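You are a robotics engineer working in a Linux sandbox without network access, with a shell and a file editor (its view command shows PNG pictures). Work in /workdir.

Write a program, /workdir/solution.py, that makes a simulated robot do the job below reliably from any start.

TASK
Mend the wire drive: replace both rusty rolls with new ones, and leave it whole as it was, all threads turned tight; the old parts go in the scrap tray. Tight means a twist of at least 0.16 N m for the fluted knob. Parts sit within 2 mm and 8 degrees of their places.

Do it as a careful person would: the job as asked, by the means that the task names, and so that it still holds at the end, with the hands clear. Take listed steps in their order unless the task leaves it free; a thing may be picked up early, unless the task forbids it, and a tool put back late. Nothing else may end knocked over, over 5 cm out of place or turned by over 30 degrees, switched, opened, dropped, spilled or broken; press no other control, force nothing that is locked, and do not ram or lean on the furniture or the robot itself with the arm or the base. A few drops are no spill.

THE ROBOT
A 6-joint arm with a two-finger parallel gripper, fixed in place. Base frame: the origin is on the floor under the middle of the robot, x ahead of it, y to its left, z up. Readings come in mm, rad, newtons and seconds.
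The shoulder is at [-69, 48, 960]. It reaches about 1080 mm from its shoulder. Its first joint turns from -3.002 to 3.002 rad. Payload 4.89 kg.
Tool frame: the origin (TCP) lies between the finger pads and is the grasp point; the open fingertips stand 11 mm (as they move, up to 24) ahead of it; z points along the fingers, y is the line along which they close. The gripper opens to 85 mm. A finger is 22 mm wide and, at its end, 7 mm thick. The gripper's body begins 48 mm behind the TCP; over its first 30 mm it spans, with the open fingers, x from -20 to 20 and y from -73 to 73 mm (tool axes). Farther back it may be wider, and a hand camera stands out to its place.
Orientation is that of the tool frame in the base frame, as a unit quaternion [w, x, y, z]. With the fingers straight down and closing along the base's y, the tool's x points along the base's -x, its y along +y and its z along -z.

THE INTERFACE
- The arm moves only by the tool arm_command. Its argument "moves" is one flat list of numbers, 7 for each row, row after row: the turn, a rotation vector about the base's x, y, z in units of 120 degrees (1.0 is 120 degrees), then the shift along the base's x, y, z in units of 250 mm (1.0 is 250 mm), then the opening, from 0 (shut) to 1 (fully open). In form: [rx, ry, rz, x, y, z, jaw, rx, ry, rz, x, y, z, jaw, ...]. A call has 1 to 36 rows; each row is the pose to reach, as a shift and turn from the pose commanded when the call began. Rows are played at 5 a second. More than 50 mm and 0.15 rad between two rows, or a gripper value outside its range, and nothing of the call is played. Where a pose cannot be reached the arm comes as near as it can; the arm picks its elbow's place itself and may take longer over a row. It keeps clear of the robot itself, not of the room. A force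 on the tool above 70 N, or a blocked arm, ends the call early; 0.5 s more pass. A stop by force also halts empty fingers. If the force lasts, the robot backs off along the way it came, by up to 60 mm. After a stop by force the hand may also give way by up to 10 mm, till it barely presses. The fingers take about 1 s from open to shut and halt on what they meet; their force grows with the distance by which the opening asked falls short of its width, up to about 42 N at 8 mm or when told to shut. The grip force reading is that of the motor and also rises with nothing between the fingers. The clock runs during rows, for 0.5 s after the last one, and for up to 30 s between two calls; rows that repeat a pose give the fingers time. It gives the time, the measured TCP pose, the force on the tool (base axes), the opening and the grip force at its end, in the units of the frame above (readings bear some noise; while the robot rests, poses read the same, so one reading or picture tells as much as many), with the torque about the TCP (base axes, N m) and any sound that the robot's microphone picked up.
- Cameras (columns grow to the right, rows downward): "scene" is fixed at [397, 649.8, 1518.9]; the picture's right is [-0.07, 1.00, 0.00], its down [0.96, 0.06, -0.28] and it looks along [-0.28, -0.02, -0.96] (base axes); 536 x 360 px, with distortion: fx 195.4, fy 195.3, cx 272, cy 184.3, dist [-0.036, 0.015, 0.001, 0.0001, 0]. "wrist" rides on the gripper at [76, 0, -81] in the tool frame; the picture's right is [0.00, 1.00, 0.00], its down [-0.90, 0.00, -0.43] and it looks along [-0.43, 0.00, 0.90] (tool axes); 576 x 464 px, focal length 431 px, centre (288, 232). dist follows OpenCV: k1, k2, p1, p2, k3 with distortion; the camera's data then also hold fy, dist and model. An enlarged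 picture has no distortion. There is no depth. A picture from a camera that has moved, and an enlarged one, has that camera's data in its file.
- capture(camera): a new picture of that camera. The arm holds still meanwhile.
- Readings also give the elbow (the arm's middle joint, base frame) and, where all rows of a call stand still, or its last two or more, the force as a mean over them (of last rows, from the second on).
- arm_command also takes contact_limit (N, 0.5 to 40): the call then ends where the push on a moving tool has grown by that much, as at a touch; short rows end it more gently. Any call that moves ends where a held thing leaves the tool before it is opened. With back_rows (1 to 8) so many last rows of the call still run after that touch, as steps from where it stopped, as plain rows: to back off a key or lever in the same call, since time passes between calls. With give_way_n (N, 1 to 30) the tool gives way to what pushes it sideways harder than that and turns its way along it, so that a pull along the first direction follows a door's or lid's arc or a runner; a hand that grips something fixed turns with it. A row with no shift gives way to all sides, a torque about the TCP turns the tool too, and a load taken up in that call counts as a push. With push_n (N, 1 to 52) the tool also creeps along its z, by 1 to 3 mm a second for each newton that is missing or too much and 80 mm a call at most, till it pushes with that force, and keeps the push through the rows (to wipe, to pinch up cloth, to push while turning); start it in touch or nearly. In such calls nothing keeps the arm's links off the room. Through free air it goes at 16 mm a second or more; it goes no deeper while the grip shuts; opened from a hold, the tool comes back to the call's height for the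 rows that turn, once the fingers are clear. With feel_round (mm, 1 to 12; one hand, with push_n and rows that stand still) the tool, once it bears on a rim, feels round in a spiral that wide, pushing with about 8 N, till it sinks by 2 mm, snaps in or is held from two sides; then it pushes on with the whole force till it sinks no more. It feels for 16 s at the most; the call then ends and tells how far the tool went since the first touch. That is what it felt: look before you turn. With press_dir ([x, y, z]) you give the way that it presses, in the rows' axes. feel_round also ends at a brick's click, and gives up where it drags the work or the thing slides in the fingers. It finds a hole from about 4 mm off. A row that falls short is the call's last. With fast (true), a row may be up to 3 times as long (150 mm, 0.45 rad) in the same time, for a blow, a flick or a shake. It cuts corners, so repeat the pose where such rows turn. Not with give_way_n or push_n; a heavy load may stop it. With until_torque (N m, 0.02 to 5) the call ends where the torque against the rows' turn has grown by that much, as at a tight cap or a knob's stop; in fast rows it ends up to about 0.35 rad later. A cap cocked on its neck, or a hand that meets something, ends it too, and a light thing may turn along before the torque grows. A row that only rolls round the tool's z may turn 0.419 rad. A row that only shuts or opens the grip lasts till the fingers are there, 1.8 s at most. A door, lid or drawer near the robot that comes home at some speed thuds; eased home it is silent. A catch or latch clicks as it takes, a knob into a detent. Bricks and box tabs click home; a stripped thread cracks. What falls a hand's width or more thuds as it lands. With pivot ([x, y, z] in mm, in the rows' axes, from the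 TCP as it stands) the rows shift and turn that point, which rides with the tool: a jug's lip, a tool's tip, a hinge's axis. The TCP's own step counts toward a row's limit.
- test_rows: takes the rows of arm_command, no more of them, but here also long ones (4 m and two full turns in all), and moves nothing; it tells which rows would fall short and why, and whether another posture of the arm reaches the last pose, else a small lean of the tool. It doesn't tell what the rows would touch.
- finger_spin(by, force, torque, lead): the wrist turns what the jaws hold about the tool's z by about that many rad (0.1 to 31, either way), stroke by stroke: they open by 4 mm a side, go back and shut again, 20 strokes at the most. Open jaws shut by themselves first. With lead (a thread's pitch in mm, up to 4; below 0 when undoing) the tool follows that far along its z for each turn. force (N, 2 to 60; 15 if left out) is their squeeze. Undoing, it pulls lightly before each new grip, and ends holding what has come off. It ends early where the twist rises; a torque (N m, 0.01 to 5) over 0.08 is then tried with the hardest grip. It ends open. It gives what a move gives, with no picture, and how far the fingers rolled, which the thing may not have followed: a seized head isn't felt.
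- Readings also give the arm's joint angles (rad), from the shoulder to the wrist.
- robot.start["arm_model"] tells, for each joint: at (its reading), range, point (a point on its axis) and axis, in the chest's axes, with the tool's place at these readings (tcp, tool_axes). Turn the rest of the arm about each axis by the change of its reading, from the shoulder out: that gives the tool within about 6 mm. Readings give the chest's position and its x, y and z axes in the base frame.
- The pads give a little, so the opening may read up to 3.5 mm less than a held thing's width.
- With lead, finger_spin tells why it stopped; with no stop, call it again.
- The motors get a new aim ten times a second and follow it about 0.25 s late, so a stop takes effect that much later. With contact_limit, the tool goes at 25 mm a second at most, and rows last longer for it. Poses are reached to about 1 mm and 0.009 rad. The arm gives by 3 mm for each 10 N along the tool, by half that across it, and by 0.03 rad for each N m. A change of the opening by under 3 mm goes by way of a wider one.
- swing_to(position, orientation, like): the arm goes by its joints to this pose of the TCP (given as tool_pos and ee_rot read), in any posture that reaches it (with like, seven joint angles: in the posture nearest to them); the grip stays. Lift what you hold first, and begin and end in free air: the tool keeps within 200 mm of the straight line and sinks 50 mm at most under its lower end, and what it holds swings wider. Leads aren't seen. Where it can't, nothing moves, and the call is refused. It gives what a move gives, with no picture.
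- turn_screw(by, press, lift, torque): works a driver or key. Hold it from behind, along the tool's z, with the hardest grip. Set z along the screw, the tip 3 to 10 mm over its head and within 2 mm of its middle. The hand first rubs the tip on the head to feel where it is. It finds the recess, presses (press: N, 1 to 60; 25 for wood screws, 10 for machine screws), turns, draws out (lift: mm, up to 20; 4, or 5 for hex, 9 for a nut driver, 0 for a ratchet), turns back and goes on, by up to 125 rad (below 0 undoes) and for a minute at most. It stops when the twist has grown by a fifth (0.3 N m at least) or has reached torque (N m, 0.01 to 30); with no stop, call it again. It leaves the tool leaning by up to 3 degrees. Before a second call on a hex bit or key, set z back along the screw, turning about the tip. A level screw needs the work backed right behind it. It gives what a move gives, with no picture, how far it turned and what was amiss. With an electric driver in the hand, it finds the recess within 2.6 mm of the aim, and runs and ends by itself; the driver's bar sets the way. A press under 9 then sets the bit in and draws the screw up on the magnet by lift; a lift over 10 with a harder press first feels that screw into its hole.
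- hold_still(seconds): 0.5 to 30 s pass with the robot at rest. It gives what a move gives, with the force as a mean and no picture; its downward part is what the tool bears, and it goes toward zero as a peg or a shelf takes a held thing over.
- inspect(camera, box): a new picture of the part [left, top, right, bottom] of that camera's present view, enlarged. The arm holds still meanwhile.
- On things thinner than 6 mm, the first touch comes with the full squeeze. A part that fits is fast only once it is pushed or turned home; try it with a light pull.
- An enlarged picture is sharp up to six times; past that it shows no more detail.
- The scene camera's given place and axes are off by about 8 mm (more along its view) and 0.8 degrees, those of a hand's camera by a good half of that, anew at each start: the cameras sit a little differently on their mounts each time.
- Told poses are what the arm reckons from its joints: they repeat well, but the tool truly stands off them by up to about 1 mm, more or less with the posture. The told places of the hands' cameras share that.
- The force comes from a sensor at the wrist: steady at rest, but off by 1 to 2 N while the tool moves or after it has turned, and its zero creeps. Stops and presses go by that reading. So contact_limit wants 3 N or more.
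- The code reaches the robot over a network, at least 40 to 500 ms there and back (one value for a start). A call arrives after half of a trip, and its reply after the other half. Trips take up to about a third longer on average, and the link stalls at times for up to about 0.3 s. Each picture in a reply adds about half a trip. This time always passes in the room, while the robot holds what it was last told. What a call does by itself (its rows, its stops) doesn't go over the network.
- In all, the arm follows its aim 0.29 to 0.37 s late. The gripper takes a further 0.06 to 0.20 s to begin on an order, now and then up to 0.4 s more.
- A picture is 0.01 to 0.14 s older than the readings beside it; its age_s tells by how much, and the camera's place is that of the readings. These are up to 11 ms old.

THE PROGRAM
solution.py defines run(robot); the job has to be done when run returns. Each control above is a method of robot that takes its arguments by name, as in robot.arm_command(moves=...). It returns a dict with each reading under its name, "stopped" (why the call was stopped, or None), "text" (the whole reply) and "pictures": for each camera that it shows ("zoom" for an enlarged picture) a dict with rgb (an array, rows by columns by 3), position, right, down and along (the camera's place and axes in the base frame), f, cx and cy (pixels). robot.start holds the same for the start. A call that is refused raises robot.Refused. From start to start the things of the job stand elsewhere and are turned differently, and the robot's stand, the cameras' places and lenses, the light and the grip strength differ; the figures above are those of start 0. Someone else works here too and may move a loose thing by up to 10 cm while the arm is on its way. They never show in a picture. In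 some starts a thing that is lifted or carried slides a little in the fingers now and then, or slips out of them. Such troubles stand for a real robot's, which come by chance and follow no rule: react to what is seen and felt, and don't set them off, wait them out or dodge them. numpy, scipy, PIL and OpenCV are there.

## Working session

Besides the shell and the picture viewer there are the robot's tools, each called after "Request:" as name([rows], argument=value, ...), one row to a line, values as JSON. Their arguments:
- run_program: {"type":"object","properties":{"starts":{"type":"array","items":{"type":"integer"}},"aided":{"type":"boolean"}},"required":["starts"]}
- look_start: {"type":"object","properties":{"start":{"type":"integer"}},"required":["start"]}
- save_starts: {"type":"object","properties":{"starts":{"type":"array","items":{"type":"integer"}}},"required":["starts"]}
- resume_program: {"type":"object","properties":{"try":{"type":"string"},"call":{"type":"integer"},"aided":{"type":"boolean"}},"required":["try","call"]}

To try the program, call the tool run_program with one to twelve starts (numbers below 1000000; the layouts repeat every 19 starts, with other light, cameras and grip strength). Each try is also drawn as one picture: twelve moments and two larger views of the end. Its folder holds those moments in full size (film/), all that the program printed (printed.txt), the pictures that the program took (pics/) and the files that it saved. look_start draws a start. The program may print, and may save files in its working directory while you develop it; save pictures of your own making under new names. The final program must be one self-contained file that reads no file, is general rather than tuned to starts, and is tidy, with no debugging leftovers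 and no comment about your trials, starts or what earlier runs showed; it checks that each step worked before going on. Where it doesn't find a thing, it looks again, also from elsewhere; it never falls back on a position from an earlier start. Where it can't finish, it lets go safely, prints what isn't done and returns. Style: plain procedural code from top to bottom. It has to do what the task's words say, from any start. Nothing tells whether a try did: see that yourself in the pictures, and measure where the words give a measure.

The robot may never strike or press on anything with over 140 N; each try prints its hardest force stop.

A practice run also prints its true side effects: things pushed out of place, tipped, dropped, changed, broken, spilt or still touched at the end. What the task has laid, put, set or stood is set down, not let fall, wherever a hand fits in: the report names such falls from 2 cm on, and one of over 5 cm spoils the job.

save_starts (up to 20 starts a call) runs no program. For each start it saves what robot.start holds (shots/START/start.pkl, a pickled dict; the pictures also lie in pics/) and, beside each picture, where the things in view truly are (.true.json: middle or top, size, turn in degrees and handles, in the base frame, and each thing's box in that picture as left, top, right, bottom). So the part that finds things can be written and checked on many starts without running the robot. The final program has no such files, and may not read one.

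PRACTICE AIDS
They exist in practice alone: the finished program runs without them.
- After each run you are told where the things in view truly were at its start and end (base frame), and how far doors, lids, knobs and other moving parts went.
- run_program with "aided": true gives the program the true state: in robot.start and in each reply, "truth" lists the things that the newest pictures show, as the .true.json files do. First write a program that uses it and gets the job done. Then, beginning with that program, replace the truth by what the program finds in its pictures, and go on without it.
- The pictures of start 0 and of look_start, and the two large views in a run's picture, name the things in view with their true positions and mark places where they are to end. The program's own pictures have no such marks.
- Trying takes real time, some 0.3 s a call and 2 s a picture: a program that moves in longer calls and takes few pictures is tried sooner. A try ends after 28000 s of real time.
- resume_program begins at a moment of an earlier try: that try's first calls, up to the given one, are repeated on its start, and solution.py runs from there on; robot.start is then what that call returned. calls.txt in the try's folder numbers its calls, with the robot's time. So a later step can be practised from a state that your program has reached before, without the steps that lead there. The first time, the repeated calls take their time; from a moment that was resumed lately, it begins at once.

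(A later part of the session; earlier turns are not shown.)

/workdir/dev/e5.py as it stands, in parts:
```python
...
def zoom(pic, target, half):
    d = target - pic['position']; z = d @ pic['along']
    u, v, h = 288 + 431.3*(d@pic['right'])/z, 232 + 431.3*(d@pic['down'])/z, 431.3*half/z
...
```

```bash
cd /workdir && sed -n 1040,1467p solution.py
```

```text
    if best:
        note_in_hand(arm.held, best)
    return best


def take_from_drive(part):
    """Grip a part that sits on the drive and draw it straight up. A rusty roll shows just where its shaft is."""
    kind = part.kind
    pos, rot = grasp_at(kind, part.pose, job.work)
    travel((pos + APPROACH * UP, rot), kind.width + 12)
    if creep(pos, slow=0):
        set_gap(0)
    if arm.gap or not gripped(kind.width):
        part.seated, part.lost = False, True
        raise Mishap(f"the {kind.name} was not gripped on the drive")
    note_in_hand(part, part.pose)
    seen = look_in_hand()
    if kind is RUSTY and seen and flat_distance(seen[0], part.home[0]) < 2.5:
        for other in job.parts:
            if other.side == part.side:
                other.home = at_height(seen[0], other.home[0][2]), other.home[1]
    draw_off(part)


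def draw_off(part):
    part.seated = False
    clear = job.bench + STUD_TOP + (6 if part.kind is GUARD else 3)
    if not creep(arm.pos + (clear - (carried_pose()[0][2] - part.kind.foot)) * UP, limit=20, slow=0):
        release().lost = True
        raise Mishap(f"the {part.kind.name} does not come off")


def last_look(part):
    """From just above a part: its pose, a little better known, or None if it is no longer there."""
    kind = part.kind
    picture = snap() if kind is GUARD else snap(part.pose[0], kind.width / 2 + 15)
    if not upright(part.pose[1]):
        body = body_of(part)
        share = np.nanmean(sample(picture, kind.mask(picture).astype(float), 0.8 * body + 0.2 * body.mean(0)))
        return part.pose if share > 0.3 else None
    pose, share = fit(kind, [part.pose], [picture], [4, 4, 0, 0, 0, 0], (3, 2, 1.2))
    return pose if share > 0.45 and flat_distance(pose[0], part.pose[0]) < 3 else None


def rake_out(guard):
    """Hook the fingertips behind the upper edge of a toppled guard and draw it toward the open bench."""
    body = body_of(guard)
    edge = body[np.argsort(body[:, 2])[-2:]].mean(0)
    way = unit(at_height(on_drive(-200, np.clip(from_drive(edge)[1], -200, 200)) - edge, 0))
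    hook = edge - 22 * way + (tip_ahead(GUARD.probe) - 18) * UP
    travel((at_height(hook, max(hook[2] + 30, job.bench + TRAVEL)), job.work), GUARD.probe)
    creep(hook, limit=4, slow=0)
    creep(arm.pos + 90 * way, limit=10, slow=0)


def take_from_bench(part):
    """Pick up a loose part."""
    if part.lost or part.near is None:
        locate(part)
    grasp = plan_grasp(part)
    if not grasp:
        part.lost = True
        if part.kind is GUARD and not over_drive(part.pose[0]):
            rake_out(part)
        raise Mishap(f"the {part.kind.name} lay where the hand could not grip it")
    pos, rot, width, gap = grasp
    part.tried.append(rot)
    part.doubted.append(part.pose[0])
    start = pos - APPROACH * rot[:, 2]
    travel((at_height(start, max(start[2], job.bench + TRAVEL)), rot), gap)
    part.lost = True
    if not creep(start, limit=8, slow=2):
        raise Mishap(f"something is in the way of the {part.kind.name}")
    pose = last_look(part)
    if not pose:
        raise Mishap(f"the {part.kind.name} is no longer where it was")
    pos = pos + pose[0] - part.pose[0]
    if creep(pos, limit=4, slow=0) or np.linalg.norm(arm.pos - pos) < 2:
        set_gap(0)
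    if arm.gap or not gripped(width):
        set_gap(gap)
        move((arm.pos - APPROACH * rot[:, 2], rot))
        raise Mishap(f"the {part.kind.name} was not gripped")
    note_in_hand(part, (pose[0] + rot[:, 1] * (rot[:, 1] @ (tool_pose()[0] - pose[0])), pose[1]))
    part.lost, part.tried, part.doubted = False, [], []
    lift_clear(part)


def lift_clear(part):
    """Lift the held part a little, and draw it out from under whatever overhangs it."""
    lifted, tops = arm.pos - 16 * arm.rot[:, 2], known_obstacles(part)
    body = lifted + carried_body(arm.rot)
    tops = tops[(tops[:, 2] > body_of(part)[:, 2].max() + 6) & (beside(tops, body) < 3)]
    shift = np.zeros(3)
    if len(tops) and part.pose[0][2] < job.bench + PLATE_TOP / 2:
        away = unit(at_height(body.mean(0) - tops.mean(0), 0))
        shift = away * ((tops @ away).max() - (body @ away).min() + 4)
    move((lifted, arm.rot), (lifted + shift, arm.rot), step=8)


def pick(part):
    """Get a part into the hand. One that was lost near its shaft is first felt for there."""
    if part.lost and part.kind is not GUARD and flat_distance(part.pose[0], part.home[0]) < 50:
        if abs(feel_top(part.kind, resting_pose(part)[0])) < 2:
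            part.pose, part.seated, part.lost = resting_pose(part), True, False
    if part.seated:
        take_from_drive(part)
    else:
        take_from_bench(part)
    if not upright(-arm.in_hand[1]):
        turn_over(part)
        raise Mishap(f"the {part.kind.name} had toppled")


def resting_pose(part):
    """Where a part comes to rest when it is put on the drive; a knob still has its thread before it."""
    return part.home[0] + (THREAD_LENGTH if part.kind is KNOB else 0) * UP, part.home[1]


def work_hand(place):
    """The tool's rotation for putting the held part here; a guard that is held end for end is turned back."""
    back = turn(np.pi * UP) @ job.work
    end_for_end = arm.held.kind is GUARD and job.work @ arm.in_hand[1][:, 1] @ job.drive[1][:, 1] < 0
    return back if end_for_end and reachable(place, back) else job.work


def tool_for(target, rot):
    """The tool pose, turned about like rot, that holds the carried part upright at the target."""
    rot = turn(-lean_of(rot @ arm.in_hand[1][:, 2])) @ rot
    return target - rot @ arm.in_hand[0], rot


def release():
    part = let_go_of()
    set_gap(arm.width + 9)
    return part


def set_down(pose, start):
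    """Lower the tool from start mm over this pose till its load bears; gives how far over the pose that was."""
    pos, rot = pose
    move((pos + start * UP, rot), step=25)
    creep(pos - 5 * UP, limit=4, slow=10)
    return tool_pose()[0][2] - pos[2]


def lay_on_bench(part, spot, pose):
    if set_down(pose, 20) > 9:
        job.bare &= flat_distance(job.grid, spot) > 20
        raise Mishap(f"the {part.kind.name} met something over the bench")
    release()


def park(part):
    """Stand the held part on a bare place of the bench."""
    spot = next((spot for spot in free_spots(part) if reachable(spot + 25 * UP, job.work)), None)
    if spot is None:
        raise Stuck("there is no room on the bench")
    target = spot + part.kind.foot * UP
    carry(tool_for(target + 20 * UP, work_hand(target)))
    look_in_hand()
    lay_on_bench(part, spot, tool_for(target, work_hand(target)))
    part.pose, part.near = (at_height(part.pose[0], target[2]), part.pose[1]), level_grid(spot, 45, 3.0).reshape(-1, 3)


def turn_over(part):
    """Set a toppled part down with the hand leaning far back, which turns it a quarter of the way round."""
    tops = terrain(part)
    for pitch, spot, swing in product((-1.15, -1.0, -0.85), free_spots(part), (0, 0.4, -0.4, 0.8, -0.8)):
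        rot = hand(outward_heading(spot) + swing, pitch)
        body = carried_body(rot)
        pos = at_height(spot - body.mean(0), job.bench - body[:, 2].min())
        if reachable(pos, rot) and clearance(pos - 8 * UP, rot, arm.width, arm.width + 9, tops) > 9:
            carry((pos + 20 * UP, rot))
            lay_on_bench(part, spot, (pos, rot))
            part.lost = True
            return
    raise Stuck(f"there is no room to turn the {part.kind.name} over")


def in_tray(point):
    x, y, z = (point - job.tray[0]) @ job.tray[1]
    return abs(x) < 48 and abs(y) < 68 and z < TRAY_RIM


def find_tray():
    """Look for the tray from over its last place, then from higher up and from round about."""
    for x, y, z in ((10, 0, 160), (30, 0, 290), (30, 110, 290), (30, -110, 290), (-80, 0, 290), (80, 0, 290)):
        pose = job.tray[0] + job.tray[1] @ [x, y, z], job.tray[1] @ FINGERS_DOWN
        if reachable(*pose):
            travel(pose)
            tray = see_tray(snap())
            if tray:
                job.tray = tray
                return
    raise Stuck("the scrap tray was not found")


def scrap(roll):
    """Lay a rusty roll in the tray, beside the other one, and see that the tray is round it."""
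    find_tray()
    if roll.lost and not over_drive(roll.pose[0]):
        locate(roll)
    if arm.held or not in_tray(roll.pose[0]):
        if not arm.held:
            pick(roll)
        target = job.tray[0] + job.tray[1] @ [22 * roll.side, 14 * roll.side, TRAY_FLOOR + RUSTY.foot]
        rot = job.tray[1] @ FINGERS_DOWN
        carry(tool_for(target + (TRAY_RIM + 6) * UP, rot))
        if set_down(tool_for(target, rot), TRAY_RIM + 6) > 20:
            raise Mishap("the rusty roll met the tray's rim")
        release()
        find_tray()
    if not in_tray(roll.pose[0]):
        roll.lost = True
        raise Mishap("the rusty roll is not in the tray")


# ---------------------------------------------------------------- work on the drive

def over_shaft(knob, higher):
    """The tool pose, rolled as it is, for gripping a knob that stands this much higher than when it is tight."""
    pose = on_drive(0, knob.side * SHAFT_OFFSET, KNOB.seat + higher), LEVEL
    return grasp_at(KNOB, pose, hand(heading_and_lean(arm.rot)[0]))


def unscrew(knob):
    """Undo a knob stroke by stroke till a light pull lifts it."""
    higher, rise = knob.pose[0][2] - knob.home[0][2], PITCH * arm.roll_limit / np.pi
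    pos = over_shaft(knob, higher)[0]
    travel((pos + APPROACH * UP, job.work), KNOB.width + 10)
    if not creep(pos, slow=0):
        raise Mishap("the fingers do not fit round the knob")
    for _ in range(12):
        roll_to(arm.roll_limit)
        set_gap(0)
        if not gripped(KNOB.width):
            raise Mishap("the knob was not gripped")
        roll_to(-arm.roll_limit, rise)
        higher = min(higher + rise, THREAD_LENGTH)
        knob.pose = knob.home[0] + higher * UP, LEVEL
        before = tool_pose()[0]
        play([(arm.pos + pull * UP, arm.rot, 0) for pull in (1.5, 3, 3)])
        if tool_pose()[0][2] - before[2] > 1.8:
            note_in_hand(knob, (tool_pose()[0] - (tip_ahead(KNOB.width) - KNOB.depth) * UP, LEVEL))
            draw_off(knob)
            return
        play([(*over_shaft(knob, higher), gap) for gap in (0, KNOB.width + 9)])
    raise Stuck("the knob does not come off")


def put_on(part):
    """Lower the held part on to its place on the drive, feeling round for it if it catches, and let go."""
    kind, target = part.kind, resting_pose(part)[0]
    start = job.bench + STUD_TOP + (12 if kind is GUARD else 8) + kind.foot - target[2]
    enough = {GUARD.name: 0.5, KNOB.name: 2.5}.get(kind.name, 1.8)
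    carry(tool_for(target + start * UP, work_hand(target)))
    for _ in range(2):
        look_in_hand()
        pos, rot = tool_for(target, work_hand(target))
        arm.snapped = False
        if set_down((pos, rot), start) > enough and not arm.snapped:
            play([(arm.pos, arm.rot, arm.gap)] * 2, push_n=10, feel_round=4, press_dir=[0, 0, -1])
        if arm.snapped or tool_pose()[0][2] - pos[2] < enough:
            release()
            part.pose, part.seated = resting_pose(part), True
            return
        creep(at_height(arm.pos, pos[2] + start + 3), limit=20, slow=0)
    park(part)
    raise Mishap(f"the {kind.name} does not go on")


def seat(part):
    """Put a roll, a collar or the guard on, and feel that it is all the way down."""
    put_on(part)
    if abs(feel_top(part.kind, part.home[0])) > 1.5:
        part.seated, part.lost = False, True
        raise Mishap(f"the {part.kind.name} does not sit at its height")


def run_down(knob):
    """Spin the knob down with a grip so light that the fingers slide once it is home, then tighten it."""
    drop = PITCH * arm.roll_limit / np.pi
    move(over_shaft(knob, THREAD_LENGTH), step=3)
    drift = torque_drift()
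    for stroke in range(1, 13):
        roll_to(-arm.roll_limit)
        set_gap(KNOB.width - 1.9)
        play([(arm.pos - (1.6 if stroke < 3 else 0.8) * UP, arm.rot, arm.gap)])
        stopped = not roll_to(arm.roll_limit, until_torque=0.14 + 2 * arm.roll_limit * max(drift, 0))
        loaded = arm.reading["torque"][2]
        set_gap(KNOB.width + 9)
        home = stopped or loaded - arm.reading["torque"][2] > 0.07 or stroke > 7
        move(over_shaft(knob, max(THREAD_LENGTH - stroke * drop, drop)))
        if home and tighten(drift):
            return True
    return False


def torque_drift():
    """How much the torque reading of the empty hand changes for each rad of the last joint."""
    roll_to(1.0)
    before = twist()
    roll_to(-1.0)
    return (before - twist()) / 2


def tighten(drift):
    """Turn on in small steps with the full grip. True if the twist, against that of the open hand, was enough twice."""
    roll_to(-1.0)
    zero, felt = twist(), [0.0]
    set_gap(0)
    for step in range(30):
        play([(arm.pos, turn(-0.07 * UP) @ arm.rot, 0)])
        zero += 0.07 * drift
        felt.append(arm.reading["torque"][2] - zero)
        if sorted(felt)[-2] > TIGHT or (step > 4 and max(felt) < 0.07):
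            break
    set_gap(KNOB.width + 9)
    zero_shift = twist() - zero
    return sorted(felt)[-2] - zero_shift > 0.75 * TIGHT


def screw_on(knob):
    """Put a knob on its stud, turn it tight and feel that it has gone all the way down."""
    put_on(knob)
    tight = run_down(knob)
    higher = feel_top(KNOB, knob.home[0])
    knob.pose = knob.home[0] + higher * UP, LEVEL
    if tight and abs(higher) < 1.5:
        return
    if -1.5 < higher < THREAD_LENGTH + 2:
        unscrew(knob)
    else:
        knob.seated, knob.lost = False, True
    raise Mishap("the knob did not turn tight")


def close_guard(guard):
    """Put the guard back and see that it sits as it did."""
    seat(guard)
    travel((guard.home[0] + 62 * UP, job.work), FULL_GAP)
    pose, share = fit(GUARD, [guard.home], [snap()], [4, 4, 0, 0.05, 0.05, 0.05], (3, 2, 1.2))
    if share < 0.7 or flat_distance(pose[0], guard.home[0]) > 1.8 or angle_between(pose[1], guard.home[1]) > 0.05:
        guard.seated, guard.lost = False, True
        raise Mishap("the guard sits askew")


# ---------------------------------------------------------------- the job

def persist(step, *arguments):
    """Do a step, and again after a mishap."""
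    for _ in range(12):
        try:
            return step(*arguments)
        except Mishap as mishap:
            print(f"Trying again: {mishap}.")
            if not arm.held:
                back_off()
    raise Stuck("too many tries failed")


def back_off():
    """Free the fingers and raise the hand."""
    if arm.gap < arm.reading["finger_gap"] + 1:
        set_gap(min(arm.reading["finger_gap"] + 8, FULL_GAP))
    move((at_height(arm.pos, max(arm.pos[2], job.bench + TRAVEL + 20)), arm.rot), step=20)


def bring(part, put):
    if not arm.held:
        pick(part)
    put(part)


def take_knob_off(knob):
    if knob.seated and not arm.held:
        unscrew(knob)
    bring(knob, park)


def add_part(kind, side, pose=None):
    """Book a part with its home on the drive; without a pose of its own it sits there."""
    home = on_drive(0, side * SHAFT_OFFSET, kind.seat), job.drive[1]
    job.parts.append(SimpleNamespace(kind=kind, side=side, home=home, pose=pose or home, seated=pose is None,
                                     lost=False, near=None, tried=[], doubted=[]))
    return job.parts[-1]


def list_steps(new_rolls):
    guard = add_part(GUARD, 0)
    knobs, collars, rusty = ([add_part(kind, side) for side in (-1, 1)] for kind in (KNOB, COLLAR, RUSTY))
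    rolls = [add_part(ROLL, side, pose) for side, pose in zip((-1, 1), new_rolls)]
    return ([("take the guard off", bring, guard, park)]
            + [("take a knob off", take_knob_off, knob) for knob in knobs]
            + [("take a collar off", bring, collar, park) for collar in collars]
            + [("scrap a rusty roll", scrap, roll) for roll in rusty]
            + [("fit a new roll", bring, roll, seat) for roll in rolls]
            + [("put a collar back", bring, collar, seat) for collar in collars]
            + [("screw a knob tight", bring, knob, screw_on) for knob in knobs]
            + [("put the guard back", bring, guard, close_guard)])


def leave_safely():
    """Set down what the hand still holds and lift the hand clear."""
    try:
        if arm.held:
            persist(park, arm.held)
        back_off()
    except (Mishap, Stuck, arm.robot.Refused) as trouble:
        print(f"The hand could not be cleared: {trouble}.")


def run(robot):
    set_up_arm(robot)
    steps = [("the whole job",)]
    try:
        persist(measure_drive)
        steps = list_steps(persist(survey_bench))
        while steps:
            persist(*steps[0][1:])
            steps.pop(0)
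        move((arm.pos + 80 * UP, arm.rot))
        print("Done: both rolls are new, the knobs are tight and the guard is back on.")
    except (Mishap, Stuck, robot.Refused) as trouble:
        print(f"Stopped, since {trouble}. Not done: {', '.join(step[0] for step in steps)}.")
        leave_safely()
```

View /workdir/dev/ends_038.png

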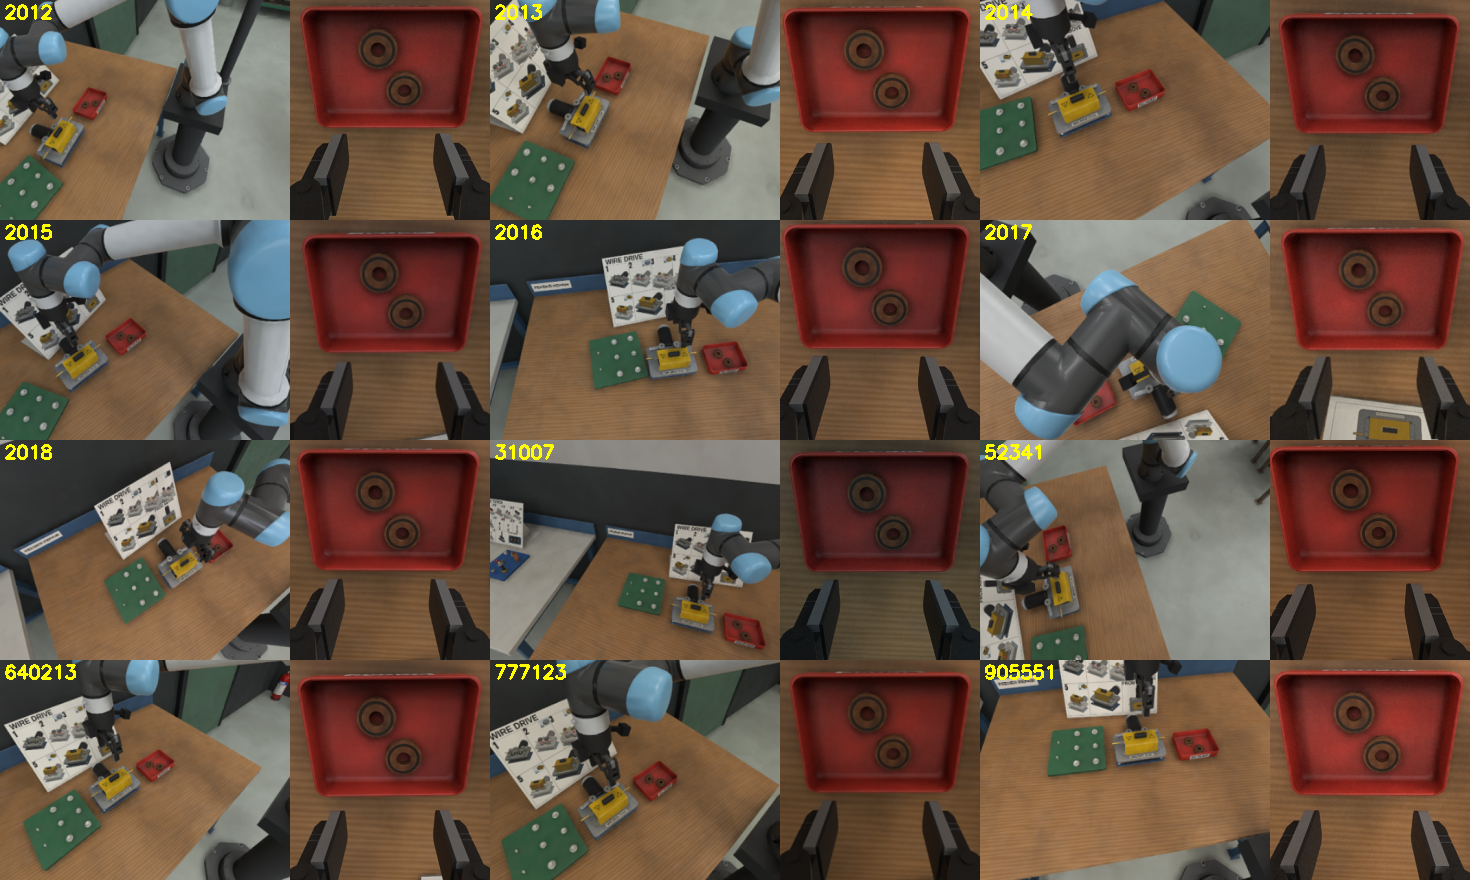

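```bash
cd /workdir && cat > dev/under.py <<'EOF'
import sys,glob,cv2,numpy as np
cells=[]
for run in sys.argv[1:]:
    for d in sorted(glob.glob(f'runs/{run}_start*')):
        f=sorted(glob.glob(d+'/pics/*wrist.png'))[-1]
        c=cv2.resize(cv2.imread(f),(288,232),interpolation=cv2.INTER_AREA)
        cv2.putText(c,d.split('start')[1],(4,18),0,0.6,(0,255,255),2); cells.append(c)
while len(cells)%6: cells.append(np.zeros_like(cells[0]))
cv2.imwrite('dev/under.png',np.vstack([np.hstack(cells[i:i+6]) for i in range(0,len(cells),6)]))
EOF
python3 dev/under.py 037 038; for d in runs/037_* runs/038_*; do echo -n "$(basename $d): "; grep -o "heard: [a-z]*" $d/calls.txt | sort | uniq -c | tr '\n' ' '; echo; done; sed -n 1,6p runs/038_start2013/calls.txt | cut -c1-300
```

```text
037_start2000: 
037_start2001: 
037_start2002: 
037_start2003: 
037_start2004: 
037_start2005: 
037_start2006: 
037_start2007: 
037_start2008: 
037_start2009: 
037_start2010: 
037_start2011: 
038_start2012: 
038_start2013: 
038_start2014: 
038_start2015: 
038_start2016: 
038_start2017: 
038_start2018: 
038_start31007: 
038_start52341: 
038_start640213: 
038_start777123: 
038_start905551: 
1 0.1 s capture
2 2.4 s arm_command
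3 2.4 s capture
4 5.4 s arm_command
5 5.5 s capture
6 10.1 s arm_command
```

```bash
cd /workdir && ls runs/038_start2013/film; cat > dev/stacks.py <<'EOF'
import sys,glob,cv2,numpy as np
cells=[]
for run in sys.argv[1:]:
    for d in sorted(glob.glob(f'runs/{run}_start*')):
        z=sorted(glob.glob(d+'/pics/*zoom.png'))
        c=np.hstack([cv2.resize(cv2.imread(f),(180,145),interpolation=cv2.INTER_AREA) for f in (z[-3],z[-1])])
        cv2.putText(c,d.split('start')[1],(4,18),0,0.6,(0,255,255),2); cells.append(c)
while len(cells)%4: cells.append(np.zeros_like(cells[0]))
cv2.imwrite('dev/stacks.png',np.vstack([np.hstack(cells[i:i+4]) for i in range(0,len(cells),4)]))
EOF
python3 dev/stacks.py 037 038
```

```text
00_0s.png
01_35s.png
02_80s.png
03_116s.png
04_167s.png
05_238s.png
06_299s.png
07_415s.png
08_590s.png
09_728s.png
10_854s.png
11_987s.png
```

View /workdir/dev/stacks.png

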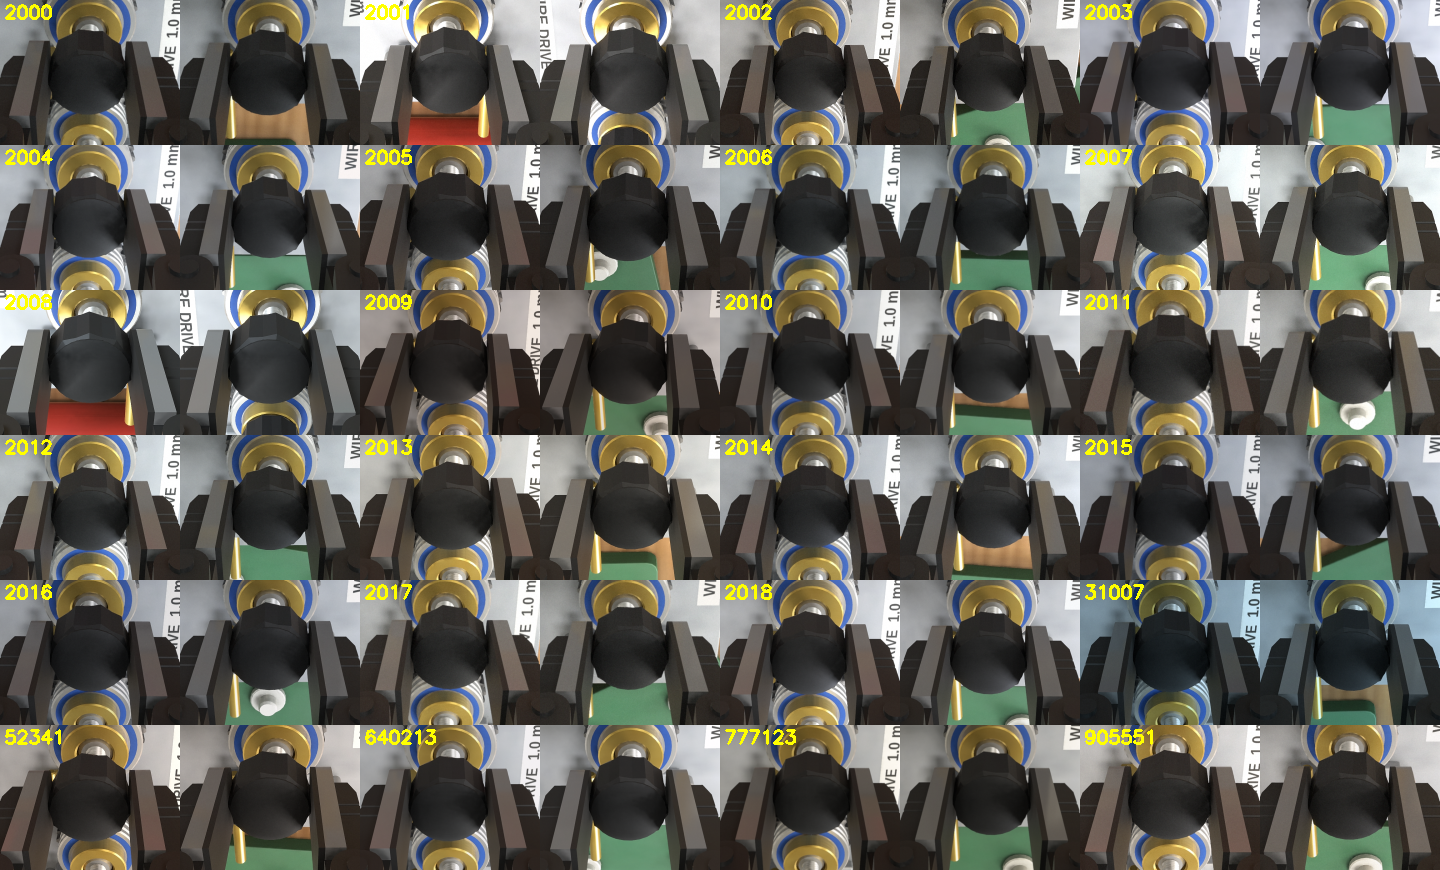

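View /workdir/runs/038_start2013/film.png

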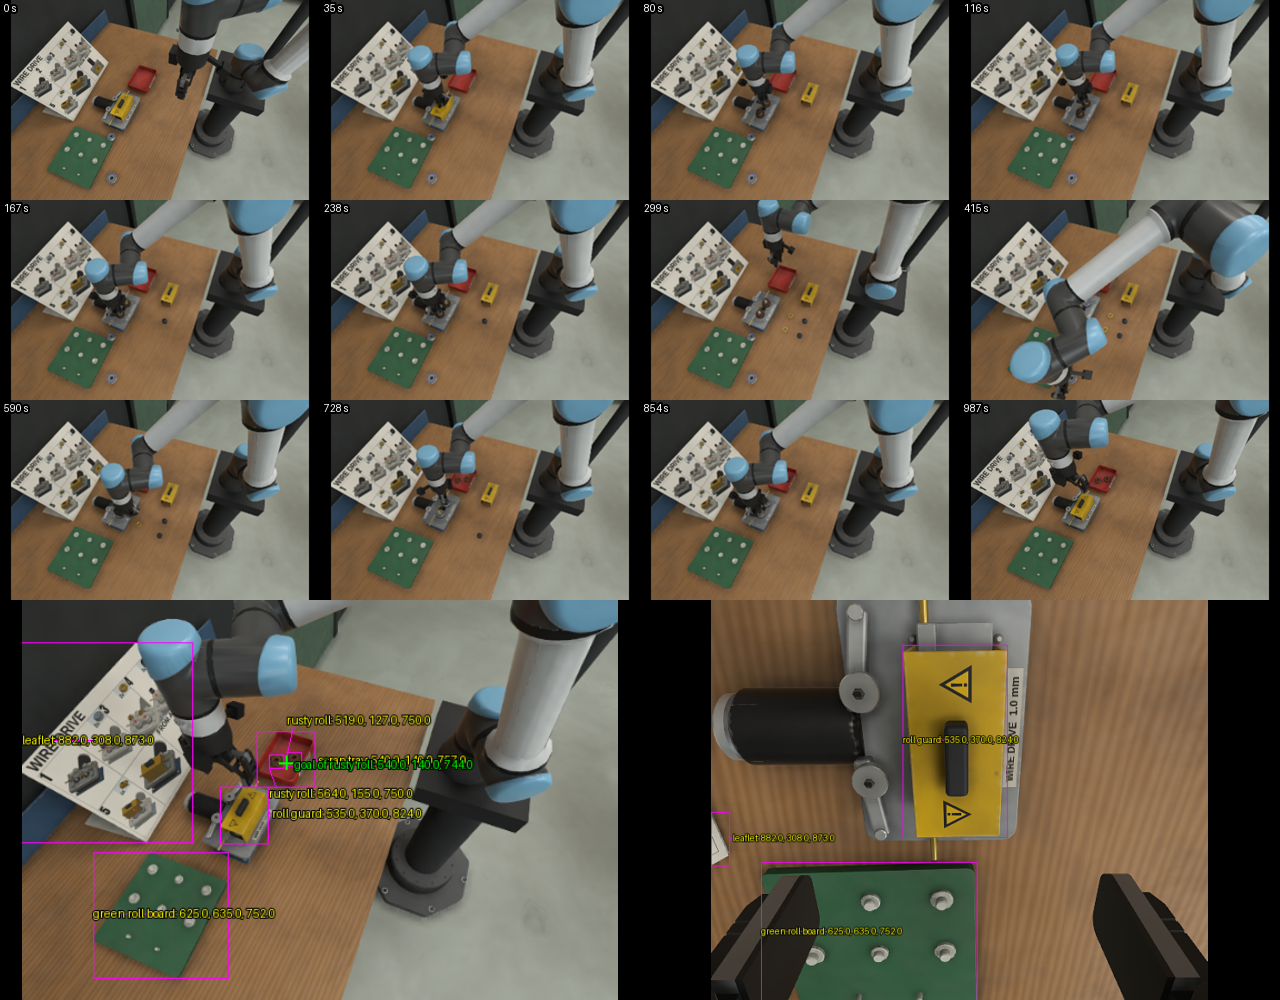

